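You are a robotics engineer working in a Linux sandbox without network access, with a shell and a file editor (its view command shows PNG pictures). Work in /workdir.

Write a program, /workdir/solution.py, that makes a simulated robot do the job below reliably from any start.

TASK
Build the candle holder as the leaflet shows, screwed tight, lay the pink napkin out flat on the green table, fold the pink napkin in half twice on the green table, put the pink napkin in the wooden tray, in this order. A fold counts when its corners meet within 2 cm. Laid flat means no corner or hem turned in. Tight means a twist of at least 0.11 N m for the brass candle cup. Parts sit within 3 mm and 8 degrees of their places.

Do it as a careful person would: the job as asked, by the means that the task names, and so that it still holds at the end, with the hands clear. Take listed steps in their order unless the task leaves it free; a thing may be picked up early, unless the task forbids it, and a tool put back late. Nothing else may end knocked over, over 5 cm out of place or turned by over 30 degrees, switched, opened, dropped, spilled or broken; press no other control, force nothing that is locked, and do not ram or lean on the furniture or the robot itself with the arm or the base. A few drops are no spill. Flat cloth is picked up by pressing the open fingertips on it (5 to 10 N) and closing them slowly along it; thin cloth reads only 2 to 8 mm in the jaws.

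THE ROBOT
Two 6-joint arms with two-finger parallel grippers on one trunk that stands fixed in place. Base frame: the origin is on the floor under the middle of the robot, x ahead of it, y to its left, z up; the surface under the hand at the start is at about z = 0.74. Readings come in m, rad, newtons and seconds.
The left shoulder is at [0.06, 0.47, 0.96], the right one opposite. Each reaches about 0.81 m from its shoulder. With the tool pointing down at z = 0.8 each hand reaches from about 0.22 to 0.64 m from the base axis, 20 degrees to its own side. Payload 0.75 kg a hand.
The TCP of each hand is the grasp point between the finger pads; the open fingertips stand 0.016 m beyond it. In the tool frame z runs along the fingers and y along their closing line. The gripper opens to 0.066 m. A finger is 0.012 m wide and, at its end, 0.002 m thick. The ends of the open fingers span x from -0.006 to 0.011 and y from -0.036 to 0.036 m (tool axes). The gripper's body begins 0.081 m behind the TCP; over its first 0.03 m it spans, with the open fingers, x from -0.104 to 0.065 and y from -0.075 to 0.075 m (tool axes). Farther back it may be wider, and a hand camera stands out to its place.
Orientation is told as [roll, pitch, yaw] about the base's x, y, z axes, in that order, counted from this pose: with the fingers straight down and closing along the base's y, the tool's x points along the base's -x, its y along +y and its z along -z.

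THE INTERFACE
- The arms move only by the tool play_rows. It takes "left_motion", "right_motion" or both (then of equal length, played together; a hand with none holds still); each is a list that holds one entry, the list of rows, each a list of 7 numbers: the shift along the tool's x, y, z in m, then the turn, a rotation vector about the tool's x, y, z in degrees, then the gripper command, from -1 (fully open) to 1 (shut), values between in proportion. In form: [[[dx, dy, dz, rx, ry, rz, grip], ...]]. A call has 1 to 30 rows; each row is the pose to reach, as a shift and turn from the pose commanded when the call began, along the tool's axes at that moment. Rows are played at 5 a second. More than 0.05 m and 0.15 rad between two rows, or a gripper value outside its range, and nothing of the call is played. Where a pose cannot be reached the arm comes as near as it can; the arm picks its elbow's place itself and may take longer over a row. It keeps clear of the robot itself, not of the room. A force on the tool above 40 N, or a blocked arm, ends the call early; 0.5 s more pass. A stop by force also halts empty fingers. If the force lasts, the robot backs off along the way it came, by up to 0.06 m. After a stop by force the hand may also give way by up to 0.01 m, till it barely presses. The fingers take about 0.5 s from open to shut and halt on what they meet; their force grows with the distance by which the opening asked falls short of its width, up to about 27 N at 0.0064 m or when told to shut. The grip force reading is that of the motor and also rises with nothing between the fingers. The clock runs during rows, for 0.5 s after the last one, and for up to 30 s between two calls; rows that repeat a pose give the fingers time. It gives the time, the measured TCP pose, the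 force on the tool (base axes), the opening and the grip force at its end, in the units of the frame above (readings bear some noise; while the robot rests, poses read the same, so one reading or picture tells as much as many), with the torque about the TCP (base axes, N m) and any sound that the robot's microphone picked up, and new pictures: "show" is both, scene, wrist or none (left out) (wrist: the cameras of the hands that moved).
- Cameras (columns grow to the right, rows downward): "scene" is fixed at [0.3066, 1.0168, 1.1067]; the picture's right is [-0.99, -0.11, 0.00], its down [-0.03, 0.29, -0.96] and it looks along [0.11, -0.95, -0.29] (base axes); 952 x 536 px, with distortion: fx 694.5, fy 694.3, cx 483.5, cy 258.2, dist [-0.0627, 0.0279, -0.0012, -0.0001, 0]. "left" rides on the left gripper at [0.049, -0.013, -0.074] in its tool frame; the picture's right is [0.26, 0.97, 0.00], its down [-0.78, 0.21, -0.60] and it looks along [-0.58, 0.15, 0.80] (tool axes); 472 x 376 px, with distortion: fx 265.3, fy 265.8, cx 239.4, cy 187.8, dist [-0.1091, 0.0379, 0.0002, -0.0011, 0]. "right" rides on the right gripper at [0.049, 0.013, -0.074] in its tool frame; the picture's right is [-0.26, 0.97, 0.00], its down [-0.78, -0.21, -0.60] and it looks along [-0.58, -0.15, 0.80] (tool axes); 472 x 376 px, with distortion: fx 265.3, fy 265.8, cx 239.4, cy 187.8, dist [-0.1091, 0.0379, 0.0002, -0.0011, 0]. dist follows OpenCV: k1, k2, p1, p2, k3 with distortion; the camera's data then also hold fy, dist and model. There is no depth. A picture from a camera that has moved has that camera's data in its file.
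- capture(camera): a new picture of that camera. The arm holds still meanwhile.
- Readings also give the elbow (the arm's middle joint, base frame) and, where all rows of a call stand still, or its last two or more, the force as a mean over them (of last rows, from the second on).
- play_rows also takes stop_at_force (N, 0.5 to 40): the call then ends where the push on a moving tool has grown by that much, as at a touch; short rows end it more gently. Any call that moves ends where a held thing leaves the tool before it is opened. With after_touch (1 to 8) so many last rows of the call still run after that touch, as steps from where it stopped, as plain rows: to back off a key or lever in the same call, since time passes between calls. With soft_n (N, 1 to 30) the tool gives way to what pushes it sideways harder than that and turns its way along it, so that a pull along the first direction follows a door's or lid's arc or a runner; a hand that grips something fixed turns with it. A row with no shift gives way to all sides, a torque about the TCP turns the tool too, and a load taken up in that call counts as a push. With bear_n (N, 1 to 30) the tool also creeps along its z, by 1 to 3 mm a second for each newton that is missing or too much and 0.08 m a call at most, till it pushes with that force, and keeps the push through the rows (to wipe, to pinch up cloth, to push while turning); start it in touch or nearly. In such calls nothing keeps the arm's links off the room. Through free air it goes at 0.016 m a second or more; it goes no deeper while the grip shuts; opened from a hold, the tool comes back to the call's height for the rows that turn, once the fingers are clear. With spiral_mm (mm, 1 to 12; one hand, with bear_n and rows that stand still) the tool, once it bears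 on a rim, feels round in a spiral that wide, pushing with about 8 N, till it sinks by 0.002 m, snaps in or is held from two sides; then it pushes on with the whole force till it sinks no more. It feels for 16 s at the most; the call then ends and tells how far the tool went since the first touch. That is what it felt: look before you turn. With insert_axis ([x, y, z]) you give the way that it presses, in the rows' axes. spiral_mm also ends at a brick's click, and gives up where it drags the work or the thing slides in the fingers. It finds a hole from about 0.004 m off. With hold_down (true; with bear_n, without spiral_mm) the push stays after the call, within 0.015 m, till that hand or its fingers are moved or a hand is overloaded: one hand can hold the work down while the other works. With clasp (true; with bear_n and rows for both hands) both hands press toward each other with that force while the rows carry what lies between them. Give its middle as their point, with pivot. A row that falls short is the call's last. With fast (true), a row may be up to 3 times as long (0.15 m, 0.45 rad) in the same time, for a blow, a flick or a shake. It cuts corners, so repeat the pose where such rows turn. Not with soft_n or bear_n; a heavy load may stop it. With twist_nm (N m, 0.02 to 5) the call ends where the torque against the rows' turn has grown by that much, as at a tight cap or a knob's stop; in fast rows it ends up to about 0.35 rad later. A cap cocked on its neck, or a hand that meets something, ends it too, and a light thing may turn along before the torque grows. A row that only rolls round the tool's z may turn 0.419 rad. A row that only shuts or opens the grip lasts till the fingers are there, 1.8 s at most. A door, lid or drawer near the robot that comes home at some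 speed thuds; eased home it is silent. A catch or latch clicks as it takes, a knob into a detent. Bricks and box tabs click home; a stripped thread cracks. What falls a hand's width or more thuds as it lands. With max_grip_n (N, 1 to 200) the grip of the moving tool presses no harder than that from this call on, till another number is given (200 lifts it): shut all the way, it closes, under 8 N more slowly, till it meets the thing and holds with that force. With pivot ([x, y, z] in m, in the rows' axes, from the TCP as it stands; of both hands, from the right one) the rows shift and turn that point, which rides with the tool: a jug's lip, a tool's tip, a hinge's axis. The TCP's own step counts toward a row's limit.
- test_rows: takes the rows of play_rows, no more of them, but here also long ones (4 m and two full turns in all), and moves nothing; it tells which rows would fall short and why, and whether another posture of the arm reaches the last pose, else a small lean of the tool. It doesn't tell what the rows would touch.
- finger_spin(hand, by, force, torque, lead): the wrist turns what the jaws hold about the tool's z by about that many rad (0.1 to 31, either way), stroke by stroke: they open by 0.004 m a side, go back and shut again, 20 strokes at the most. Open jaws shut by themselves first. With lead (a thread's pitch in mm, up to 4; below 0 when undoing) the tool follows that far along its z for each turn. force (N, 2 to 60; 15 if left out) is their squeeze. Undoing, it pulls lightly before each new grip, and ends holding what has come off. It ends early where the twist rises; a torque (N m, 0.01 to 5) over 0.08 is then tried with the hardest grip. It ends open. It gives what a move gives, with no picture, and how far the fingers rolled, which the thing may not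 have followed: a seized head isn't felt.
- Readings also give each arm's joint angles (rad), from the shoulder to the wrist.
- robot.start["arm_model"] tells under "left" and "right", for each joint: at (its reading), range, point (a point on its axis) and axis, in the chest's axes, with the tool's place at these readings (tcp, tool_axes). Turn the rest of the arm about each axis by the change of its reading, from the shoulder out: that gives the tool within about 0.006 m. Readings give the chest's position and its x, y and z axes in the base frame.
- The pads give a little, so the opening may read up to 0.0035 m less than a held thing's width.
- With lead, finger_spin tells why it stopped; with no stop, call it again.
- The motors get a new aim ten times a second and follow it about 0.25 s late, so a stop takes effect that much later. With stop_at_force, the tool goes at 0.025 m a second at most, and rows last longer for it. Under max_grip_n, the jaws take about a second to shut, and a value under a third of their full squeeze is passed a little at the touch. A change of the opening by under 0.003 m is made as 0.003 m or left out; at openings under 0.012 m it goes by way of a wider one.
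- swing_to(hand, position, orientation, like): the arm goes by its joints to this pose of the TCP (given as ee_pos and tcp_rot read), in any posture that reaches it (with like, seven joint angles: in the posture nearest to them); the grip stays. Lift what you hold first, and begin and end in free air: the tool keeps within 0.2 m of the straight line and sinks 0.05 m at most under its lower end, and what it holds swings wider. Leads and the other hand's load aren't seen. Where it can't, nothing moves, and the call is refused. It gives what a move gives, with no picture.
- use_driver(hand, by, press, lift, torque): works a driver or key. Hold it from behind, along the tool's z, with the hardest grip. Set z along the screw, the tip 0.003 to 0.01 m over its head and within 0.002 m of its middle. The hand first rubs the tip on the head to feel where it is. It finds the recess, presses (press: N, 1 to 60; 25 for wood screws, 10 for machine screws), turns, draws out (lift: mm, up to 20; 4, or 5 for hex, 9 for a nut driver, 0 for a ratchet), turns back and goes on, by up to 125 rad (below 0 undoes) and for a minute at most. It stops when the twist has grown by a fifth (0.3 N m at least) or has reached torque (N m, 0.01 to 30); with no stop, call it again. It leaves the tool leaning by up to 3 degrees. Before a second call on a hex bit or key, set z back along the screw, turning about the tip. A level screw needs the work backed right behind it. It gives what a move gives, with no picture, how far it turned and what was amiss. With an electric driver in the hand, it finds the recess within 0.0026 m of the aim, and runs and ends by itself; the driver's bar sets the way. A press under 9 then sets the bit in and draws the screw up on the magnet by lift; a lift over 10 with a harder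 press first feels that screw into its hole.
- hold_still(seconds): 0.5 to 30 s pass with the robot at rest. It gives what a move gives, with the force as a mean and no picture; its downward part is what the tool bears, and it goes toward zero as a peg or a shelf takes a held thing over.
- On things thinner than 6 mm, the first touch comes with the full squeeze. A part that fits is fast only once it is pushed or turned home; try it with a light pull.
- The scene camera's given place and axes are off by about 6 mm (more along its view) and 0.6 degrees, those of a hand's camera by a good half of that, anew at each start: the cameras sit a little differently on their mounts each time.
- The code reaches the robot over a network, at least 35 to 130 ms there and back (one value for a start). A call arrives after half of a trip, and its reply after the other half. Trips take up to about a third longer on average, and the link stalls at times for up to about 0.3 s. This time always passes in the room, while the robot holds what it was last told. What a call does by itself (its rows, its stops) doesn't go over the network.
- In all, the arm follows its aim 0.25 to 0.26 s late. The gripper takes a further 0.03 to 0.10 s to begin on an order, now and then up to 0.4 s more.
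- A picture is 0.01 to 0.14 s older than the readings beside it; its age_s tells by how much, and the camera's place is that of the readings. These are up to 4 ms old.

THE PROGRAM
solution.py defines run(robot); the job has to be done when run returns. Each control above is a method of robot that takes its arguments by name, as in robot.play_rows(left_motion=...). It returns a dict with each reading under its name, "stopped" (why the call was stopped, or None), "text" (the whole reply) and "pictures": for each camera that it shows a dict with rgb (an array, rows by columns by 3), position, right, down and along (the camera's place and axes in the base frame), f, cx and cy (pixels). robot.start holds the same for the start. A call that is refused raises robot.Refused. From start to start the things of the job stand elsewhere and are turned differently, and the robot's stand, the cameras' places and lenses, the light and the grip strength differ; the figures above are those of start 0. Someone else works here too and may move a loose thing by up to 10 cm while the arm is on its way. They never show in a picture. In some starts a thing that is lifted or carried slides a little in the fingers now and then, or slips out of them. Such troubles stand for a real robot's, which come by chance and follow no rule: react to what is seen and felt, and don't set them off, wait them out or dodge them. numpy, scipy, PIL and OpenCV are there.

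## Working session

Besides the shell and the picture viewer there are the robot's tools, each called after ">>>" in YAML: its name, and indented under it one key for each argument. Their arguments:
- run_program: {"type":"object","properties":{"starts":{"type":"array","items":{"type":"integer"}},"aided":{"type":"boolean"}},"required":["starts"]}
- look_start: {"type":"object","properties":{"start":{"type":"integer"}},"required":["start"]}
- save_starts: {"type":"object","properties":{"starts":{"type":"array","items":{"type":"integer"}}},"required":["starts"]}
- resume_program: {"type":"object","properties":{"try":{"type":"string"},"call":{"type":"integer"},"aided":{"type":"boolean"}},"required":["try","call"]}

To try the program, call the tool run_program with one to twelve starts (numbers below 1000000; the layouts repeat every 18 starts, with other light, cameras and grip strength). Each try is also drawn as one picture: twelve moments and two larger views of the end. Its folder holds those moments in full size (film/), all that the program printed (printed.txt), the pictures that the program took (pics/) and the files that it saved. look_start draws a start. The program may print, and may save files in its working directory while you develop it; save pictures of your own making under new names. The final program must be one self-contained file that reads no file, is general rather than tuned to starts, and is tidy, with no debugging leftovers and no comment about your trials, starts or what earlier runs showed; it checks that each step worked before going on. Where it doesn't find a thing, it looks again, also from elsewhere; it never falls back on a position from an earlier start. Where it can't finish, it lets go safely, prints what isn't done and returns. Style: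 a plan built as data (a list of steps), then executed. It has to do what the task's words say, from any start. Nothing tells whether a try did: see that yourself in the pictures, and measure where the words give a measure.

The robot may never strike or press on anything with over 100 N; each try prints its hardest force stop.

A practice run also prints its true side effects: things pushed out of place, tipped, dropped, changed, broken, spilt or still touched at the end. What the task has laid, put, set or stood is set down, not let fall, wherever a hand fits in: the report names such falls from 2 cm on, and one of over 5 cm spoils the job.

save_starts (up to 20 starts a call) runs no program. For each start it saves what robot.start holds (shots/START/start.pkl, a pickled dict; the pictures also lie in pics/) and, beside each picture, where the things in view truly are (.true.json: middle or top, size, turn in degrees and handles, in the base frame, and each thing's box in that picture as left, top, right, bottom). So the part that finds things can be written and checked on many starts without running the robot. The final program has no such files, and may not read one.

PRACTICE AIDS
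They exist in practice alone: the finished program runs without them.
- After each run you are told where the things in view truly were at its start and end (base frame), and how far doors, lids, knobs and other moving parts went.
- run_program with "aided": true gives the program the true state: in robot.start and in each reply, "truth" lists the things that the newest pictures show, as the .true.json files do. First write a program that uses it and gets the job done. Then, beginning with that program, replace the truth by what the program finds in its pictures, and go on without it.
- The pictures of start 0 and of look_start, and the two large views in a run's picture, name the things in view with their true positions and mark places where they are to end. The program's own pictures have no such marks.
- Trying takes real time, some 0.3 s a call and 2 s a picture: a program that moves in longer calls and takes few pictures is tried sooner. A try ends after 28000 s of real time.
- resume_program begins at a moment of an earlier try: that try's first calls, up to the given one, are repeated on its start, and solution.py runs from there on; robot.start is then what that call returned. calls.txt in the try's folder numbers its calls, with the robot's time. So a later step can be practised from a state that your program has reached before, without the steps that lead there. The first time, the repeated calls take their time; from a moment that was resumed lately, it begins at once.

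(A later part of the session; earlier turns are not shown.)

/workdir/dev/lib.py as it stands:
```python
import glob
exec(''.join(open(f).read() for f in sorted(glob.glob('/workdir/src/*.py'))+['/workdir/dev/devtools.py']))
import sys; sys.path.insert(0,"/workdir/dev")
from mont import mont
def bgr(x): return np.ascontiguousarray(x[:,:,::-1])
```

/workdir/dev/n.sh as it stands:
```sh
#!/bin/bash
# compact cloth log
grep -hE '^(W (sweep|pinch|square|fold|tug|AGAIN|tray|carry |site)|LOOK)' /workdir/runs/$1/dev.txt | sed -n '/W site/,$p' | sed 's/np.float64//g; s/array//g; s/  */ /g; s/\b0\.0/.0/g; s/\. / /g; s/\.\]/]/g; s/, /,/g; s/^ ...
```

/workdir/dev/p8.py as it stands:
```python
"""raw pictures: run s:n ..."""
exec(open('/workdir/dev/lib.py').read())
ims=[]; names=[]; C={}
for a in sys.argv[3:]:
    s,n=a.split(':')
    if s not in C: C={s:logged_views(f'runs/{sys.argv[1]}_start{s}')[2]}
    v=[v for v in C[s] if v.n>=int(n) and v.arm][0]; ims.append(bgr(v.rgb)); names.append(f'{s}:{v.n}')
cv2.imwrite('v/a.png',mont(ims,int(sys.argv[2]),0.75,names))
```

>>> run_program:
  starts: [4,22,40,58,11,29,47,65,15,33,51,69]
  aided: true

```text
start 4: the program ran to its end; ended at 390 s after 222 calls; force stops 2, the hardest at 40 N; side effects: none; picture: runs/039_start4/film.png
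truly, at the start (base frame, m): birch foot middle [0.448, 0.24, 0.769], turned 80.0 degrees; teal leaf collar middle [0.333, 0.472, 0.746], turned 74.0 degrees; red berry ring middle [0.464, 0.46, 0.746], turned 24.0 degrees; brass drip dish middle [0.306, 0.241, 0.745], turned 159.0 degrees; short red candle middle [0.473, 0.379, 0.777], turned -174.0 degrees; brass candle cup middle [0.539, 0.205, 0.755], turned -31.0 degrees; pink napkin middle [0.377, 0.057, 0.755], its own corners [[0.406, 0.096, 0.741], [0.459, 0.038, 0.744], [0.405, -0.079, 0.741], [0.29, 0.142, 0.741]], 33% lying open; green table top [0.555, 0.05, 0.74], turned -90.0 degrees; wooden tray top [0.514, -0.271, 0.745], turned -104.0 degrees; wooden tray middle [0.514, -0.271, 0.754], turned -104.0 degrees; candle holder leaflet middle [0.766, 0.241, 0.873], turned -82.0 degrees
truly, at the end (base frame, m): birch foot middle [0.452, 0.355, 0.769], turned 74.0 degrees; teal leaf collar middle [0.333, 0.472, 0.746], turned 74.0 degrees; red berry ring middle [0.464, 0.46, 0.746], turned 24.0 degrees; brass drip dish middle [0.31, 0.333, 0.745], turned 152.0 degrees; short red candle middle [0.48, 0.404, 0.777], turned 166.0 degrees; brass candle cup middle [0.544, 0.318, 0.755], turned -30.0 degrees; pink napkin middle [0.418, 0.052, 0.741], its own corners [[0.256, 0.212, 0.741], [0.562, 0.199, 0.741], [0.577, -0.111, 0.741], [0.29, -0.071, 0.741]], 97% lying open; green table top [0.555, 0.05, 0.74], turned -90.0 degrees; wooden tray top [0.514, -0.271, 0.745], turned -104.0 degrees; wooden tray middle [0.514, -0.271, 0.754], turned -104.0 degrees
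truly, parts that move: brown mailer left inner wall turns from 90 (shut) to 0 (open) degrees: -0 at the start, -0 to -0 on the way, -0 at the end; brown mailer left wall top turns from 90 (shut) to 0 (open) degrees: -0 at the start, -0 to -0 on the way, -0 at the end; brown mailer left outer wall turns from 90 (shut) to 0 (open) degrees: -0 at the start, -0 to -0 on the way, -0 at the end; brown mailer left back ear turns from 90 (shut) to 0 (open) degrees: 0 at the start, 0 to 0 on the way, 0 at the end; brown mailer left lid wing turns from 90 (shut) to 0 (open) degrees: 0 at the start, 0 to 0 on the way, 0 at the end
fold the napkin in half: the halves of the napkin do not meet
left: ['late'] rt 1386

start 22: the program ran to its end; ended at 251 s after 139 calls; force stops 1, the hardest at 40 N; side effects: none; picture: runs/039_start22/film.png
truly, at the start (base frame, m): birch foot middle [0.448, 0.241, 0.769], turned 80.0 degrees; teal leaf collar middle [0.333, 0.473, 0.746], turned 74.0 degrees; red berry ring middle [0.464, 0.46, 0.746], turned 24.0 degrees; brass drip dish middle [0.306, 0.242, 0.745], turned 159.0 degrees; short red candle middle [0.473, 0.379, 0.777], turned -174.0 degrees; brass candle cup middle [0.539, 0.205, 0.755], turned -31.0 degrees; pink napkin middle [0.377, 0.057, 0.755], its own corners [[0.406, 0.096, 0.741], [0.459, 0.039, 0.744], [0.405, -0.079, 0.741], [0.29, 0.142, 0.741]], 33% lying open; green table top [0.555, 0.05, 0.74], turned -90.0 degrees; wooden tray top [0.515, -0.271, 0.745], turned -104.0 degrees; wooden tray middle [0.515, -0.271, 0.754], turned -104.0 degrees
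truly, at the end (base frame, m): birch foot middle [0.45, 0.354, 0.769], turned 75.0 degrees; teal leaf collar middle [0.333, 0.473, 0.746], turned 74.0 degrees; red berry ring middle [0.464, 0.46, 0.746], turned 24.0 degrees; brass drip dish middle [0.312, 0.331, 0.745], turned 150.0 degrees; short red candle middle [0.479, 0.403, 0.777], turned 164.0 degrees; brass candle cup middle [0.502, 0.317, 0.755], turned -56.0 degrees; pink napkin middle [0.539, -0.047, 0.748], its own corners [[0.616, 0.073, 0.742], [0.48, -0.058, 0.741], [0.362, -0.041, 0.741], [0.599, 0.084, 0.741]], 40% lying open; green table top [0.555, 0.05, 0.74], turned -90.0 degrees; wooden tray top [0.513, -0.28, 0.745], turned -105.0 degrees; wooden tray middle [0.513, -0.28, 0.754], turned -105.0 degrees; twine roll middle [0.385, -0.55, 0.759], turned -90.0 degrees; candle holder leaflet middle [0.766, 0.241, 0.873], turned -82.0 degrees
truly, parts that move: brown mailer left inner wall turns from 90 (shut) to 0 (open) degrees: -0 at the start, -0 to -0 on the way, -0 at the end; brown mailer left wall top turns from 90 (shut) to 0 (open) degrees: -0 at the start, -0 to -0 on the way, -0 at the end; brown mailer left outer wall turns from 90 (shut) to 0 (open) degrees: -0 at the start, -0 to -0 on the way, -0 at the end; brown mailer left back ear turns from 90 (shut) to 0 (open) degrees: 0 at the start, 0 to 0 on the way, 0 at the end; brown mailer left lid wing turns from 90 (shut) to 0 (open) degrees: 0 at the start, 0 to 0 on the way, 0 at the end; brown mailer left front ear turns from 90 (shut) to 0 (open) degrees: -0 at the start, -0 to -0 on the way, -0 at the end
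lay the napkin out flat: the fingers have not got the napkin
fold the napkin in half: the halves of the napkin do not meet
lay the napkin out flat: the napkin is not to be seen
left: ['lay the napkin out flat'] rt 904

start 40: the program ran to its end; ended at 229 s after 135 calls; force stops 1, the hardest at 40 N; side effects: none; picture: runs/039_start40/film.png
truly, at the start (base frame, m): birch foot middle [0.448, 0.24, 0.769], turned 80.0 degrees; teal leaf collar middle [0.333, 0.472, 0.746], turned 74.0 degrees; red berry ring middle [0.464, 0.46, 0.746], turned 24.0 degrees; brass drip dish middle [0.306, 0.241, 0.745], turned 159.0 degrees; short red candle middle [0.473, 0.379, 0.777], turned -174.0 degrees; brass candle cup middle [0.539, 0.205, 0.755], turned -31.0 degrees; pink napkin middle [0.377, 0.057, 0.755], its own corners [[0.406, 0.096, 0.741], [0.459, 0.038, 0.744], [0.405, -0.079, 0.741], [0.29, 0.142, 0.741]], 33% lying open; green table top [0.555, 0.05, 0.74], turned -90.0 degrees; wooden tray top [0.514, -0.271, 0.745], turned -104.0 degrees; wooden tray middle [0.514, -0.271, 0.754], turned -104.0 degrees
truly, at the end (base frame, m): birch foot middle [0.451, 0.354, 0.769], turned 78.0 degrees; teal leaf collar middle [0.333, 0.472, 0.746], turned 74.0 degrees; red berry ring middle [0.464, 0.46, 0.746], turned 24.0 degrees; brass drip dish middle [0.309, 0.333, 0.745], turned 153.0 degrees; short red candle middle [0.478, 0.404, 0.777], turned 177.0 degrees; brass candle cup middle [0.543, 0.322, 0.755], turned -36.0 degrees; pink napkin middle [0.508, 0.158, 0.749], its own corners [[0.404, 0.096, 0.741], [0.622, 0.096, 0.741], [0.445, 0.107, 0.746], [0.381, 0.13, 0.75]], 26% lying open; green table top [0.555, 0.05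, 0.74], turned -90.0 degrees; wooden tray top [0.514, -0.271, 0.745], turned -104.0 degrees; wooden tray middle [0.514, -0.271, 0.754], turned -104.0 degrees; candle holder leaflet middle [0.766, 0.241, 0.873], turned -82.0 degrees
truly, parts that move: brown mailer left inner wall turns from 90 (shut) to 0 (open) degrees: -0 at the start, -0 to -0 on the way, -0 at the end; brown mailer left wall top turns from 90 (shut) to 0 (open) degrees: -0 at the start, -0 to -0 on the way, -0 at the end; brown mailer left outer wall turns from 90 (shut) to 0 (open) degrees: -0 at the start, -0 to -0 on the way, -0 at the end; brown mailer left back ear turns from 90 (shut) to 0 (open) degrees: 0 at the start, 0 to 0 on the way, 0 at the end; brown mailer left lid wing turns from 90 (shut) to 0 (open) degrees: 0 at the start, 0 to 0 on the way, 0 at the end
fold the napkin in half: the halves of the napkin do not meet
lay the napkin out flat: the napkin is not to be seen
left: ['lay the napkin out flat'] rt 851

start 58: the program ran to its end; ended at 379 s after 205 calls; force stops 0; side effects: none; picture: runs/039_start58/film.png
truly, at the start (base frame, m): birch foot middle [0.448, 0.24, 0.769], turned 80.0 degrees; teal leaf collar middle [0.333, 0.472, 0.746], turned 74.0 degrees; red berry ring middle [0.464, 0.46, 0.746], turned 24.0 degrees; brass drip dish middle [0.306, 0.241, 0.745], turned 159.0 degrees; short red candle middle [0.473, 0.379, 0.777], turned -174.0 degrees; brass candle cup middle [0.539, 0.205, 0.755], turned -31.0 degrees; pink napkin middle [0.377, 0.057, 0.755], its own corners [[0.406, 0.096, 0.741], [0.459, 0.038, 0.744], [0.405, -0.079, 0.741], [0.29, 0.142, 0.741]], 33% lying open; green table top [0.555, 0.05, 0.74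], turned -90.0 degrees; wooden tray top [0.514, -0.271, 0.745], turned -104.0 degrees; candle holder leaflet middle [0.766, 0.241, 0.873], turned -82.0 degrees
truly, at the end (base frame, m): birch foot middle [0.449, 0.354, 0.769], turned 74.0 degrees; teal leaf collar middle [0.333, 0.472, 0.746], turned 74.0 degrees; red berry ring middle [0.464, 0.46, 0.746], turned 24.0 degrees; brass drip dish middle [0.31, 0.335, 0.745], turned 152.0 degrees; short red candle middle [0.479, 0.403, 0.777], turned 164.0 degrees; brass candle cup middle [0.544, 0.319, 0.755], turned -37.0 degrees; pink napkin middle [0.395, 0.071, 0.743], its own corners [[0.443, 0.242, 0.741], [0.45, 0.245, 0.741], [0.491, -0.077, 0.741], [0.448, -0.056, 0.745]], 49% lying open; green table top [0.555, 0.05, 0.74], turned -90.0 degrees; wooden tray top [0.514, -0.271, 0.745], turned -104.0 degrees; wooden tray middle [0.514, -0.271, 0.754], turned -104.0 degrees
truly, parts that move: brown mailer left inner wall turns from 90 (shut) to 0 (open) degrees: -0 at the start, -0 to -0 on the way, -0 at the end; brown mailer left wall top turns from 90 (shut) to 0 (open) degrees: -0 at the start, -0 to -0 on the way, -0 at the end; brown mailer left outer wall turns from 90 (shut) to 0 (open) degrees: -0 at the start, -0 to -0 on the way, -0 at the end; brown mailer left back ear turns from 90 (shut) to 0 (open) degrees: 0 at the start, 0 to 0 on the way, 0 at the end; brown mailer left lid wing turns from 90 (shut) to 0 (open) degrees: 0 at the start, 0 to 0 on the way, 0 at the end; light switch rocker turns from -7 (shut) to 7 (open) degrees: 7 at the start, 7 to 7 on the way, 7 at the end
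fold the napkin in half: the halves of the napkin do not meet
left: ['late'] rt 1314

start 11: the program ran to its end; ended at 260 s after 159 calls; force stops 2, the hardest at 40 N; side effects: none; picture: runs/039_start11/film.png
truly, at the start (base frame, m): birch foot middle [0.439, 0.361, 0.769], turned 174.0 degrees; teal leaf collar middle [0.303, 0.368, 0.746], turned 88.0 degrees; red berry ring middle [0.379, 0.206, 0.746], turned 72.0 degrees; brass drip dish middle [0.559, 0.246, 0.745], turned 171.0 degrees; short red candle middle [0.303, 0.463, 0.777], turned 33.0 degrees; brass candle cup middle [0.573, 0.148, 0.755], turned 120.0 degrees; pink napkin middle [0.395, 0.024, 0.756], its own corners [[0.436, 0.031, 0.741], [0.473, -0.026, 0.748], [0.392, -0.087, 0.741], [0.309, 0.135, 0.741]], 31% lying open; green table top [0.555, 0.0, 0.74], turned -90.0 degrees; wooden tray top [0.422, -0.355, 0.745], turned -86.0 degrees; wooden tray middle [0.422, -0.355, 0.754], turned -86.0 degrees
truly, at the end (base frame, m): birch foot middle [0.449, 0.37, 0.769], turned 166.0 degrees; teal leaf collar middle [0.303, 0.368, 0.746], turned 88.0 degrees; red berry ring middle [0.379, 0.34, 0.746], turned 75.0 degrees; brass drip dish middle [0.562, 0.357, 0.745], turned 169.0 degrees; short red candle middle [0.303, 0.463, 0.777], turned 33.0 degrees; brass candle cup middle [0.574, 0.316, 0.753], turned -175.0 degrees; pink napkin middle [0.5, -0.098, 0.749], its own corners [[0.654, 0.015, 0.741], [0.464, -0.088, 0.741], [0.354, -0.104, 0.741], [0.404, -0.053, 0.741]], 40% lying open; green table top [0.555, 0.0, 0.74], turned -90.0 degrees; wooden tray top [0.422, -0.355, 0.745], turned -86.0 degrees; wooden tray middle [0.422, -0.355,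 0.754], turned -86.0 degrees; candle holder leaflet middle [0.766, 0.185, 0.873], turned -84.0 degrees; twine roll middle [0.385, -0.6, 0.759], turned -90.0 degrees
truly, parts that move: brown mailer left inner wall turns from 90 (shut) to 0 (open) degrees: -0 at the start, -0 to -0 on the way, -0 at the end; brown mailer left outer wall turns from 90 (shut) to 0 (open) degrees: -0 at the start, -0 to -0 on the way, -0 at the end; brown mailer left front ear turns from 90 (shut) to 0 (open) degrees: -0 at the start, -0 to -0 on the way, -0 at the end; brown mailer left back ear turns from 90 (shut) to 0 (open) degrees: 0 at the start, 0 to 0 on the way, 0 at the end; light switch rocker turns from -7 (shut) to 7 (open) degrees: 7 at the start, 7 to 7 on the way, 7 at the end
fold the napkin in half: the halves of the napkin do not meet
lay the napkin out flat: the napkin is not to be seen
left: ['lay the napkin out flat'] rt 959

start 29: the program ran to its end; ended at 179 s after 107 calls; force stops 0; side effects: none; picture: runs/039_start29/film.png
truly, at the start (base frame, m): birch foot middle [0.439, 0.361, 0.769], turned 174.0 degrees; teal leaf collar middle [0.303, 0.368, 0.746], turned 88.0 degrees; red berry ring middle [0.379, 0.206, 0.746], turned 72.0 degrees; brass drip dish middle [0.559, 0.246, 0.745], turned 171.0 degrees; short red candle middle [0.303, 0.463, 0.777], turned 33.0 degrees; brass candle cup middle [0.573, 0.148, 0.755], turned 120.0 degrees; pink napkin middle [0.395, 0.024, 0.756], its own corners [[0.436, 0.031, 0.741], [0.473, -0.026, 0.748], [0.392, -0.087, 0.741], [0.309, 0.135, 0.741]], 31% lying open; green table top [0.555, 0.0, 0.74], turned -90.0 degrees; wooden tray top [0.422, -0.355, 0.745], turned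 -86.0 degrees; wooden tray middle [0.422, -0.355, 0.754], turned -86.0 degrees
truly, at the end (base frame, m): birch foot middle [0.449, 0.371, 0.769], turned 167.0 degrees; teal leaf collar middle [0.3, 0.37, 0.746], turned 92.0 degrees; red berry ring middle [0.378, 0.342, 0.746], turned 83.0 degrees; brass drip dish middle [0.554, 0.36, 0.745], turned -172.0 degrees; short red candle middle [0.303, 0.463, 0.777], turned 33.0 degrees; brass candle cup middle [0.571, 0.322, 0.755], turned 163.0 degrees; pink napkin middle [0.377, 0.098, 0.746], its own corners [[0.585, 0.172, 0.741], [0.346, 0.124, 0.741], [0.199, 0.006, 0.745], [0.287, 0.064, 0.747]], 41% lying open; green table top [0.555, 0.0, 0.74], turned -90.0 degrees; wooden tray top [0.422, -0.355, 0.745], turned -86.0 degrees; wooden tray middle [0.422, -0.355, 0.754], turned -86.0 degrees
truly, parts that move: light switch rocker turns from -7 (shut) to 7 (open) degrees: 7 at the start, 7 to 7 on the way, 7 at the end
lay the napkin out flat: the napkin is not to be seen
left: ['lay the napkin out flat'] rt 656

start 47: the program ran to its end; ended at 348 s after 191 calls; force stops 1, the hardest at 40 N; side effects: none; picture: runs/039_start47/film.png
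truly, at the start (base frame, m): birch foot middle [0.439, 0.361, 0.769], turned 174.0 degrees; teal leaf collar middle [0.303, 0.368, 0.746], turned 88.0 degrees; red berry ring middle [0.379, 0.206, 0.746], turned 72.0 degrees; brass drip dish middle [0.559, 0.246, 0.745], turned 171.0 degrees; short red candle middle [0.303, 0.463, 0.777], turned 33.0 degrees; brass candle cup middle [0.573, 0.148, 0.755], turned 120.0 degrees; pink napkin middle [0.395, 0.024, 0.756], its own corners [[0.436, 0.031, 0.741], [0.473, -0.026, 0.748], [0.392, -0.087, 0.741], [0.309, 0.135, 0.741]], 31% lying open; green table top [0.555, 0.0, 0.74], turned -90.0 degrees; wooden tray top [0.422, -0.355, 0.745], turned -86.0 degrees; wooden tray middle [0.422, -0.355, 0.754], turned -86.0 degrees; candle holder leaflet middle [0.766, 0.185, 0.873], turned -84.0 degrees
truly, at the end (base frame, m): birch foot middle [0.451, 0.375, 0.769], turned 167.0 degrees; teal leaf collar middle [0.303, 0.368, 0.746], turned 88.0 degrees; red berry ring middle [0.383, 0.339, 0.746], turned 59.0 degrees; brass drip dish middle [0.553, 0.356, 0.745], turned -169.0 degrees; short red candle middle [0.303, 0.463, 0.777], turned 33.0 degrees; brass candle cup middle [0.597, 0.33, 0.753], turned 151.0 degrees; pink napkin middle [0.503, -0.095, 0.746], its own corners [[0.507, 0.114, 0.741], [0.568, -0.107, 0.741], [0.54, -0.122, 0.741], [0.299, -0.127, 0.741]], 62% lying open; green table top [0.555, 0.0, 0.74], turned -90.0 degrees; wooden tray top [0.422, -0.355, 0.745], turned -86.0 degrees; wooden tray middle [0.422, -0.355, 0.754], turned -86.0 degrees
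truly, parts that move: brown mailer left inner wall turns from 90 (shut) to 0 (open) degrees: -0 at the start, -0 to -0 on the way, -0 at the end; brown mailer left outer wall turns from 90 (shut) to 0 (open) degrees: -0 at the start, -0 to -0 on the way, -0 at the end; brown mailer left back ear turns from 90 (shut) to 0 (open) degrees: 0 at the start, 0 to 0 on the way, 0 at the end; brown mailer left front ear turns from 90 (shut) to 0 (open) degrees: -0 at the start, -0 to -0 on the way, -0 at the end; light switch rocker turns from -7 (shut) to 7 (open) degrees: 7 at the start, 7 to 7 on the way, 7 at the end
fold the napkin in half: the halves of the napkin do not meet
lay the napkin out flat: the fingers have not got the napkin
left: ['late'] rt 1302

start 65: the program ran to its end; ended at 415 s after 239 calls; force stops 0; side effects: none; picture: runs/039_start65/film.png
truly, at the start (base frame, m): birch foot middle [0.439, 0.361, 0.769], turned 174.0 degrees; teal leaf collar middle [0.303, 0.368, 0.746], turned 88.0 degrees; red berry ring middle [0.379, 0.206, 0.746], turned 72.0 degrees; brass drip dish middle [0.559, 0.246, 0.745], turned 171.0 degrees; short red candle middle [0.303, 0.463, 0.777], turned 33.0 degrees; brass candle cup middle [0.573, 0.148, 0.755], turned 120.0 degrees; pink napkin middle [0.395, 0.024, 0.756], its own corners [[0.436, 0.031, 0.741], [0.473, -0.026, 0.748], [0.392, -0.087, 0.741], [0.309, 0.135, 0.741]], 31% lying open; green table top [0.555, 0.0, 0.74], turned -90.0 degrees; wooden tray top [0.422, -0.355, 0.745], turned -86.0 degrees; wooden tray middle [0.422, -0.355, 0.754], turned -86.0 degrees
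truly, at the end (base frame, m): birch foot middle [0.452, 0.375, 0.769], turned 168.0 degrees; teal leaf collar middle [0.303, 0.368, 0.746], turned 88.0 degrees; brass drip dish middle [0.552, 0.354, 0.745], turned 170.0 degrees; brass candle cup middle [0.574, 0.317, 0.755], turned 135.0 degrees; pink napkin middle [0.396, -0.019, 0.743], its own corners [[0.568, 0.135, 0.741], [0.518, -0.182, 0.744], [0.28, -0.168, 0.741], [0.245, 0.142, 0.741]], 88% lying open; green table top [0.555, 0.0, 0.74], turned -90.0 degrees; wooden tray middle [0.422, -0.355, 0.754], turned -86.0 degrees
truly, parts that move: brown mailer left inner wall turns from 90 (shut) to 0 (open) degrees: -0 at the start, -0 to -0 on the way, -0 at the end; brown mailer left wall top turns from 90 (shut) to 0 (open) degrees: -0 at the start, -0 to -0 on the way, -0 at the end; brown mailer left outer wall turns from 90 (shut) to 0 (open) degrees: -0 at the start, -0 to -0 on the way, -0 at the end; brown mailer left front ear turns from 90 (shut) to 0 (open) degrees: -0 at the start, -0 to -0 on the way, -0 at the end; brown mailer left back ear turns from 90 (shut) to 0 (open) degrees: 0 at the start, 0 to 0 on the way, 0 at the end
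left: ['late'] rt 1319

start 15: the program ran to its end; ended at 83 s after 57 calls; force stops 0; side effects: none; picture: runs/039_start15/film.png
truly, at the start (base frame, m): birch foot middle [0.543, 0.26, 0.769], turned -11.0 degrees; teal leaf collar middle [0.507, 0.468, 0.746], turned -109.0 degrees; red berry ring middle [0.634, 0.433, 0.746], turned 33.0 degrees; brass drip dish middle [0.431, 0.215, 0.745], turned -141.0 degrees; short red candle middle [0.424, 0.308, 0.777], turned 31.0 degrees; brass candle cup middle [0.656, 0.228, 0.755], turned 114.0 degrees; pink napkin middle [0.522, 0.051, 0.76], its own corners [[0.564, 0.078, 0.74], [0.61, 0.03, 0.758], [0.578, 0.013, 0.758], [0.402, 0.091, 0.741]], 27% lying open; green table top [0.605, 0.05, 0.74], turned -90.0 degrees; wooden tray top [0.515, -0.295, 0.745], turned -88.0 degrees
truly, at the end (base frame, m): birch foot middle [0.54, 0.358, 0.769], turned -5.0 degrees; teal leaf collar middle [0.507, 0.468, 0.746], turned -109.0 degrees; red berry ring middle [0.634, 0.433, 0.746], turned 33.0 degrees; brass drip dish middle [0.426, 0.341, 0.745], turned -124.0 degrees; short red candle middle [0.418, 0.376, 0.777], turned 69.0 degrees; brass candle cup middle [0.652, 0.322, 0.755], turned 160.0 degrees; pink napkin middle [0.522, 0.051, 0.76], its own corners [[0.564, 0.078, 0.74], [0.61, 0.03, 0.758], [0.578, 0.013, 0.758], [0.402, 0.091, 0.741]], 27% lying open; green table top [0.605, 0.05, 0.74], turned -90.0 degrees; wooden tray top [0.515, -0.295, 0.745], turned -88.0 degrees; wooden tray middle [0.515, -0.295, 0.754], turned -88.0 degrees
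truly, parts that move: brown mailer left inner wall turns from 90 (shut) to 0 (open) degrees: -0 at the start, -0 to -0 on the way, -0 at the end; brown mailer left wall top turns from 90 (shut) to 0 (open) degrees: -0 at the start, -0 to -0 on the way, -0 at the end; brown mailer left outer wall turns from 90 (shut) to 0 (open) degrees: -0 at the start, -0 to -0 on the way, -0 at the end; brown mailer left front ear turns from 90 (shut) to 0 (open) degrees: -0 at the start, -0 to -0 on the way, -0 at the end; brown mailer left back ear turns from 90 (shut) to 0 (open) degrees: 0 at the start, 0 to 0 on the way, 0 at the end
lay the napkin out flat: the napkin is not to be seen
left: ['lay the napkin out flat'] rt 175

start 33: the program ran to its end; ended at 85 s after 62 calls; force stops 1, the hardest at 40 N; side effects: none; picture: runs/039_start33/film.png
truly, at the start (base frame, m): birch foot middle [0.543, 0.26, 0.769], turned -11.0 degrees; teal leaf collar middle [0.507, 0.468, 0.746], turned -109.0 degrees; red berry ring middle [0.635, 0.433, 0.746], turned 33.0 degrees; brass drip dish middle [0.431, 0.215, 0.745], turned -141.0 degrees; short red candle middle [0.425, 0.307, 0.777], turned 31.0 degrees; brass candle cup middle [0.656, 0.228, 0.755], turned 114.0 degrees; pink napkin middle [0.522, 0.051, 0.76], its own corners [[0.564, 0.078, 0.74], [0.61, 0.03, 0.758], [0.578, 0.013, 0.758], [0.402, 0.091, 0.741]], 27% lying open; green table top [0.605, 0.05, 0.74], turned -90.0 degrees; wooden tray top [0.515, -0.295, 0.745], turned -88.0 degrees; wooden tray middle [0.515, -0.295, 0.754], turned -88.0 degrees
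truly, at the end (base frame, m): birch foot middle [0.531, 0.362, 0.769], turned -6.0 degrees; teal leaf collar middle [0.507, 0.468, 0.746], turned -109.0 degrees; red berry ring middle [0.635, 0.433, 0.746], turned 33.0 degrees; brass drip dish middle [0.427, 0.34, 0.745], turned -123.0 degrees; short red candle middle [0.419, 0.376, 0.777], turned 75.0 degrees; brass candle cup middle [0.653, 0.33, 0.753], turned -150.0 degrees; pink napkin middle [0.522, 0.051, 0.76], its own corners [[0.564, 0.078, 0.74], [0.61, 0.03, 0.758], [0.578, 0.013, 0.758], [0.402, 0.091, 0.741]], 27% lying open; green table top [0.605, 0.05, 0.74], turned -90.0 degrees; wooden tray middle [0.515, -0.295, 0.754], turned -88.0 degrees
truly, parts that move: brown mailer left inner wall turns from 90 (shut) to 0 (open) degrees: -0 at the start, -0 to -0 on the way, -0 at the end; brown mailer left wall top turns from 90 (shut) to 0 (open) degrees: -0 at the start, -0 to -0 on the way, -0 at the end; brown mailer left outer wall turns from 90 (shut) to 0 (open) degrees: -0 at the start, -0 to -0 on the way, -0 at the end; brown mailer left front ear turns from 90 (shut) to 0 (open) degrees: -0 at the start, -0 to -0 on the way, -0 at the end; brown mailer left back ear turns from 90 (shut) to 0 (open) degrees: 0 at the start, 0 to 0 on the way, 0 at the end
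lay the napkin out flat: the napkin is not to be seen
left: ['lay the napkin out flat'] rt 188

start 51: the program ran to its end; ended at 80 s after 57 calls; force stops 0; side effects: none; picture: runs/039_start51/film.png
truly, at the start (base frame, m): birch foot middle [0.543, 0.26, 0.769], turned -11.0 degrees; teal leaf collar middle [0.507, 0.468, 0.746], turned -109.0 degrees; red berry ring middle [0.634, 0.433, 0.746], turned 33.0 degrees; brass drip dish middle [0.431, 0.215, 0.745], turned -141.0 degrees; short red candle middle [0.424, 0.308, 0.777], turned 31.0 degrees; brass candle cup middle [0.656, 0.228, 0.755], turned 114.0 degrees; pink napkin middle [0.522, 0.051, 0.76], its own corners [[0.564, 0.078, 0.74], [0.61, 0.03, 0.758], [0.578, 0.013, 0.758], [0.402, 0.091, 0.741]], 27% lying open; green table top [0.605, 0.05, 0.74], turned -90.0 degrees; wooden tray top [0.515, -0.295, 0.745], turned -88.0 degrees
truly, at the end (base frame, m): birch foot middle [0.54, 0.359, 0.769], turned -3.0 degrees; teal leaf collar middle [0.507, 0.468, 0.746], turned -109.0 degrees; red berry ring middle [0.634, 0.433, 0.746], turned 33.0 degrees; brass drip dish middle [0.424, 0.339, 0.745], turned -123.0 degrees; short red candle middle [0.419, 0.375, 0.777], turned 40.0 degrees; brass candle cup middle [0.654, 0.331, 0.753], turned -148.0 degrees; pink napkin middle [0.522, 0.051, 0.76], its own corners [[0.564, 0.078, 0.74], [0.61, 0.03, 0.758], [0.578, 0.013, 0.758], [0.402, 0.091, 0.741]], 27% lying open; green table top [0.605, 0.05, 0.74], turned -90.0 degrees; wooden tray top [0.515, -0.295, 0.745], turned -88.0 degrees; wooden tray middle [0.515, -0.295, 0.754], turned -88.0 degrees
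truly, parts that move: brown mailer left inner wall turns from 90 (shut) to 0 (open) degrees: -0 at the start, -0 to -0 on the way, -0 at the end; brown mailer left wall top turns from 90 (shut) to 0 (open) degrees: -0 at the start, -0 to -0 on the way, -0 at the end; brown mailer left outer wall turns from 90 (shut) to 0 (open) degrees: -0 at the start, -0 to -0 on the way, -0 at the end; brown mailer left front ear turns from 90 (shut) to 0 (open) degrees: -0 at the start, -0 to -0 on the way, -0 at the end; brown mailer left back ear turns from 90 (shut) to 0 (open) degrees: 0 at the start, 0 to 0 on the way, 0 at the end
lay the napkin out flat: the napkin is not to be seen
left: ['lay the napkin out flat'] rt 173

start 69: the program ran to its end; ended at 83 s after 57 calls; force stops 0; side effects: none; picture: runs/039_start69/film.png
truly, at the start (base frame, m): birch foot middle [0.543, 0.26, 0.769], turned -11.0 degrees; teal leaf collar middle [0.507, 0.468, 0.746], turned -109.0 degrees; red berry ring middle [0.635, 0.433, 0.746], turned 33.0 degrees; brass drip dish middle [0.431, 0.215, 0.745], turned -141.0 degrees; short red candle middle [0.425, 0.307, 0.777], turned 31.0 degrees; brass candle cup middle [0.656, 0.228, 0.755], turned 114.0 degrees; pink napkin middle [0.522, 0.051, 0.76], its own corners [[0.564, 0.078, 0.74], [0.61, 0.03, 0.758], [0.578, 0.013, 0.758], [0.402, 0.091, 0.741]], 27% lying open; green table top [0.605, 0.05, 0.74], turned -90.0 degrees; wooden tray top [0.515, -0.295, 0.745], turned -88.0 degrees
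truly, at the end (base frame, m): birch foot middle [0.541, 0.363, 0.769], turned -3.0 degrees; teal leaf collar middle [0.507, 0.468, 0.746], turned -109.0 degrees; red berry ring middle [0.635, 0.433, 0.746], turned 33.0 degrees; brass drip dish middle [0.422, 0.34, 0.745], turned -125.0 degrees; short red candle middle [0.437, 0.374, 0.777], turned 25.0 degrees; brass candle cup middle [0.665, 0.335, 0.754], turned 131.0 degrees; pink napkin middle [0.522, 0.051, 0.76], its own corners [[0.564, 0.078, 0.74], [0.61, 0.03, 0.758], [0.578, 0.013, 0.758], [0.402, 0.091, 0.741]], 27% lying open; green table top [0.605, 0.05, 0.74], turned -90.0 degrees; wooden tray top [0.515, -0.295, 0.745], turned -88.0 degrees; wooden tray middle [0.515, -0.295, 0.754], turned -88.0 degrees
truly, parts that move: brown mailer left inner wall turns from 90 (shut) to 0 (open) degrees: -0 at the start, -0 to -0 on the way, -0 at the end; brown mailer left wall top turns from 90 (shut) to 0 (open) degrees: -0 at the start, -0 to -0 on the way, -0 at the end; brown mailer left outer wall turns from 90 (shut) to 0 (open) degrees: -0 at the start, -0 to -0 on the way, -0 at the end; brown mailer left front ear turns from 90 (shut) to 0 (open) degrees: -0 at the start, -0 to -0 on the way, -0 at the end; brown mailer left back ear turns from 90 (shut) to 0 (open) degrees: 0 at the start, 0 to 0 on the way, 0 at the end
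lay the napkin out flat: the napkin is not to be seen
left: ['lay the napkin out flat'] rt 176
```

```bash
cd /workdir; for s in 4 22 29 58; do echo == $s; W=190 dev/n.sh 039_start$s; done; python3 dev/p8.py 039 4 15:47 15:48 15:50 15:51 29:97 29:98 40:125 40:126
```

```text
== 4
site (([0.412,.064]),.0)
LOOK 48  0.243 [125 160 134 220] [242 213] [148 224] [ 5 44 23 6] False 0.33 0.798 [[406,96,1],[459,38,4],[405,-79,1],[290,142,1]]
sweep -1 316 0 [0.2866 0.1099] [ 0.3721 -.0614]
pinch [11,10] [.005,.0049] [.002,.0017]
LOOK 69  0.937 [315 289 304 306] [420 438] [319 326] [ 3 14 2 6]  0.93 0.758 [[545,181,11],[535,-132,1],[221,-115,5],[233,177,3]]
square 1 0.6 (([0.3998,.0498]),-.013488024084632923)
LOOK 79  1.004 [314 314 314 315] [444 444] [320 329] [3 8 2 9]  0.98 0.751 [[561,204,11],[564,-117,1],[240,-113,1],[243,207,2]]
fold (([0.3979,.047 ]),-.0024040250770389626) (([0.3825,.076 ]),0.18000000000000002) 0.282 [[-.0,-.0,-.0,-.0,-.0,-.0,-.0],[-0.1,-0.1,-0.1,-0.1,-0.1,-0.1,-0.1]]
pinch [8,10] [.0041,.002] [.002,.002]
LOOK 96  0.38 [163 321 151 302] [355 342] [164 330] [ 1 4 1 21] False 0.51 0.756 [[442,247,10],[501,-70,3],[492,-72,1],[441,246,1]]
LOOK 99  0.387 [156 323 152 309] [355 349] [160 331] [ 1 3 8 242] False 0.51 0.756 [[442,247,10],[501,-70,3],[492,-72,1],[441,246,1]]
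AGAIN the halves of the napkin do not meet
LOOK 102  0.376 [156 322 152 310] [353 349] [160 330] [ 0 3 25 26] False 0.51 0.756 [[442,247,10],[501,-70,3],[492,-72,1],[441,246,1]]
sweep 1 341 0.3 [0.4341 0.1717] [ 0.4596 -.0005]
pinch [10,9] [.0017,.0034] [.0017,.0034]
LOOK 126  0.398 [138 259 147 288] [300 316] [177 311] [ 3 6 25 17] False 0.46 0.791 [[602,166,3],[625,-141,1],[614,-145,1],[475,-26,1]]
LOOK 129  0.458 [168 250 145 295] [312 314] [189 308] [22 9 21 13]  0.46 0.791 [[602,166,3],[625,-141,1],[614,-145,1],[475,-26,1]]
sweep -1 329 0 [0.5724 0.1544] [0.4454 .0052]
pinch [11,15] [.0048,.0022] [.0018,.0022]
LOOK 150  0.763 [294 309 234 263] [363 410] [319 319] [10 12 7 18] False 0.84 0.772 [[233,199,1],[535,163,1],[512,-71,3],[284,-109,1]]
LOOK 153  0.859 [313 311 261 241] [383 408] [320 319] [ 8 12 7 12]  0.84 0.772 [[233,199,1],[535,163,1],[512,-71,3],[284,-109,1]]
square 1 0.2 (([0.3901,.0492]),-.00029730577488362063)
LOOK 165  0.826 [304 295 260 260] [412 377] [316 305] [ 1 6 25 12]  0.8 0.758 [[253,190,1],[541,136,1],[547,-108,1],[303,-106,1]]
square 0 0.6 (([0.4085,.0481]),-.026956766411810947)
LOOK 177  0.915 [311 312 281 296] [423 425] [318 319] [ 2 5 6 12]  0.91 0.756 [[242,210,1],[545,185,1],[536,-109,7],[283,-102,1]]
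square 1 0.2 (([0.399 ,.0505]),-.0222215426338179)
LOOK 189  0.932 [313 315 281 302] [439 417] [321 324] [ 5 0 7 11]  0.91 0.756 [[241,212,1],[545,185,1],[552,-116,1],[296,-100,1]]
square 0 0.2 (([0.4046,.0494]),-.008909841932909713)
LOOK 201  0.922 [314 307 283 300] [428 423] [322 317] [ 3 1 5 12]  0.9 0.757 [[240,214,1],[547,198,1],[543,-104,2],[289,-93,1]]
sweep 1 299 0 [0.5463 0.1694] [ 0.5326 -.0685]
pinch [9,16] [.002,.0045] [.002,.002]
LOOK 222  0.986 [315 311 288 308] [443 421] [325 324] [ 3 26 5 12]  0.97 0.751 [[256,212,1],[562,199,1],[577,-111,1],[290,-71,1]]
== 22
site (([0.412,.064]),.0)
LOOK 53  0.252 [128 165 131 220] [244 216] [149 226] [ 5 40 21 2] False 0.33 0.798 [[406,96,1],[459,39,4],[405,-79,1],[290,142,1]]
sweep -1 316 0 [0.2864 0.1097] [ 0.3731 -.0627]
pinch [11,11] [.0,.0053] [.0,.0017]
LOOK 67  0.233 [142 161 122 224] [255 203] [152 233] [16 28 39 11] False 0.32 0.797 [[406,96,1],[459,39,5],[406,-85,1],[288,149,1]]
sweep -1 304 0 [0.2867 0.1142] [ 0.374 -.0701]
pinch [9,10] [.005,.0022] [.0017,.0022]
LOOK 88  0.986 [309 318 313 309] [435 448] [326 327] [2 3 2 9]  0.97 0.75 [[558,224,9],[572,-89,1],[248,-112,1],[243,211,10]]
fold (([0.4001,.06 ]),.03387976902874268) (([0.395,.06 ]),0.18000000000000002) 0.281 [[-.0,-.0,-.0,-.0,-.0,-.0,-.0],[-0.1,-0.1,-0.1,-0.1,-0.1,-0.1,-0.1]]
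pinch [8,11] [.002,.0048] [.002,.002]
LOOK 105  0.375 [155 322 149 309] [350 350] [159 328] [ 2 2 6 20] False 0.5 0.755 [[455,235,8],[513,-81,2],[512,-88,1],[453,230,1]]
AGAIN the halves of the napkin do not meet
LOOK 108  0.37 [156 319 150 309] [348 350] [160 328] [ 2 2 3 25] False 0.5 0.755 [[455,235,8],[513,-81,2],[512,-88,1],[453,230,1]]
sweep 1 296 0.3 [0.4479 0.2011] [0.3842 .0676]
pinch [10,16] [.007,.0073] [.0031,.0017]
LOOK 130  0.397 [263 111 196 194] [266 275] [277 186] [ 8 15 23 6] False 0.4 0.769 [[616,73,2],[480,-58,1],[362,-41,1],[599,84,1]]
LOOK 133  0.158 [ 72 183 173 132] [141 235] [131 229] [229 53 22 97] False 0.4 0.769 [[616,73,2],[480,-58,1],[362,-41,1],[599,84,1]]
LOOK 136  0.298 [252 114 198 192] [260 276] [278 184] [ 17 15 20 535] False 0.4 0.769 [[616,73,2],[480,-58,1],[362,-41,1],[599,84,1]]
LOOK 139  0.142 [ 70 181 166 128] [140 229] [125 223] [ 90 154 16 178] False 0.4 0.769 [[616,73,2],[480,-58,1],[362,-41,1],[599,84,1]]
AGAIN the napkin is not to be seen
== 29
site (([0.412,0 ]),.0)
LOOK 48  0.183 [ 98 115 161 172] [230 143] [207 141] [39 5 29 18] False 0.31 0.796 [[436,31,1],[473,-26,8],[392,-87,1],[309,135,1]]
LOOK 51  0.187 [ 99 116 160 172] [229 145] [206 142] [39 5 46 17] False 0.31 0.796 [[436,31,1],[473,-26,8],[392,-87,1],[309,135,1]]
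sweep -1 323 0 [0.2968 .0992] [ 0.3919 -.0718]
pinch [18,11] [.0024,.0036] [.0024,.0036]
LOOK 73  0.548 [175 305 258 235] [357 323] [282 315] [ 4 35 363 3] False 0.74 0.766 [[549,95,1],[386,-109,1],[232,-107,13],[234,154,4]]
LOOK 76  0.605 [309 305 256 198] [358 387] [315 309] [ 5 33 0 11] False 0.74 0.766 [[549,95,1],[386,-109,1],[232,-107,13],[234,154,4]]
sweep 1 345 0 [0.5235 .0663] [0.3826 .0404]
pinch [8,14] [.0027,.0018] [.0024,.0018]
LOOK 98  0.382 [266 199 290 105] [213 386] [399 161] [ 1 27 34 9] False 0.41 0.782 [[585,172,1],[346,124,1],[199,6,5],[287,64,7]]
LOOK 101  0.238 [111 191 191 149] [158 275] [250 156] [ 4 34 4 5] False 0.41 0.782 [[585,172,1],[346,124,1],[199,6,5],[287,64,7]]
LOOK 104  0.322 [265 198 293 104] [215 386] [401 155] [ 1 47 21 11] False 0.41 0.782 [[585,172,1],[346,124,1],[199,6,5],[287,64,7]]
LOOK 107  0.247 [122 192 196 149] [159 285] [262 155] [ 0 33 4 0] False 0.41 0.782 [[585,172,1],[346,124,1],[199,6,5],[287,64,7]]
AGAIN the napkin is not to be seen
== 58
site (([0.412,.064]),.0)
LOOK 48  0.277 [143 161 136 217] [244 221] [158 227] [ 6 43 26 9] False 0.33 0.798 [[406,96,1],[459,38,4],[405,-79,1],[290,142,1]]
sweep -1 316 0 [0.2851 0.1076] [ 0.3719 -.064 ]
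pinch [7,10] [.0067,.0053] [.0018,.0016]
LOOK 69  0.993 [317 321 313 310] [440 452] [323 329] [1 3 3 6]  0.99 0.751 [[557,213,11],[563,-103,1],[239,-112,1],[244,214,1]]
fold (([0.3977,.0543]),-.008469471540168971) (([0.3825,.076 ]),0.18000000000000002) 0.283 [[-.0,-.0,-.0,-.0,-.0,-.0,-.0],[-0.1,-0.1,-0.1,-0.1,-0.1,-0.1,-0.1]]
pinch [13,11] [.0043,.0039] [.0019,.0019]
LOOK 86  0.395 [163 315 153 306] [349 347] [166 330] [11 2 1 15] False 0.51 0.754 [[442,248,12],[501,-68,3],[502,-74,1],[445,249,1]]
LOOK 89  0.404 [158 321 153 310] [353 350] [167 330] [ 6 2 15 109] False 0.51 0.754 [[442,248,12],[501,-68,3],[502,-74,1],[445,249,1]]
AGAIN the halves of the napkin do not meet
LOOK 92  0.393 [157 315 153 309] [349 348] [162 329] [ 11 2 20 114] False 0.51 0.754 [[442,248,12],[501,-68,3],[502,-74,1],[445,249,1]]
sweep 1 377 0.6 [0.4347 0.2149] [0.4647 .001 ]
pinch [8,9] [.0039,.0058] [.0018,.003]
LOOK 113  0.352 [121 287 150 224] [250 321] [162 318] [ 5 38 1 10] False 0.44 0.767 [[590,183,1],[535,-110,20],[527,-103,20],[467,-16,0]]
LOOK 116  0.32 [157 276 150 220] [250 325] [173 318] [15 61 65 10] False 0.44 0.767 [[590,183,1],[535,-110,20],[527,-103,20],[467,-16,0]]
sweep -1 317 0 [0.5487 0.1691] [0.441 .0162]
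pinch [10,17] [.0018,.0073] [.0016,.0016]
LOOK 137  0.855 [312 321 254 296] [408 426] [318 332] [ 6 4 64 5092] False 0.92 0.768 [[237,199,1],[559,173,1],[476,-113,1],[268,-114,1]]
LOOK 140  0.939 [312 315 254 295] [411 419] [319 321] [ 4 3 14 4]  0.92 0.768 [[237,199,1],[559,173,1],[476,-113,1],[268,-114,1]]
square 1 0.6 (([0.4012,.0515]),-.021100746815096015)
LOOK 152  0.85 [304 305 256 284] [430 381] [314 313] [ 5 19 1 4]  0.84 0.764 [[248,202,1],[563,177,1],[524,-106,1],[309,-89,1]]
square 0 0.2 (([0.4117,.0469]),.007172815951713976)
LOOK 164  0.972 [313 316 274 311] [419 439] [324 329] [ 3 19 18 3]  0.95 0.76 [[248,203,1],[571,193,1],[510,-110,1],[266,-103,1]]
square 1 0.2 (([0.3988,.0458]),-.03141461390824322)
LOOK 176  0.955 [312 314 277 311] [441 417] [324 325] [11 19 11 3]  0.93 0.757 [[247,205,1],[569,194,1],[539,-117,1],[283,-91,1]]
square 0 0.2 (([0.4087,.0472]),.00023555703452772173)
LOOK 188  0.998 [313 311 296 316] [441 434] [325 330] [ 3 20 12 7]  0.98 0.755 [[246,207,1],[569,190,1],[539,-132,1],[261,-93,1]]
fold (([0.3965,.0406]),-.04369834464094691) (([0.3825,.076 ]),0.18000000000000002) 0.282 [[-.0,-.0,-.0,-.0,-.0,-.0,-.0],[-0.1,-0.1,-0.1,-0.1,-0.1,-0.1,-0.1]]
pinch [8,12] [.0044,.0018] [.0018,.0016]
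LOOK 205  0.396 [157 316 144 313] [351 346] [163 330] [ 5 11 0 6] False 0.49 0.769 [[443,242,1],[450,245,1],[491,-77,1],[448,-56,5]]
```

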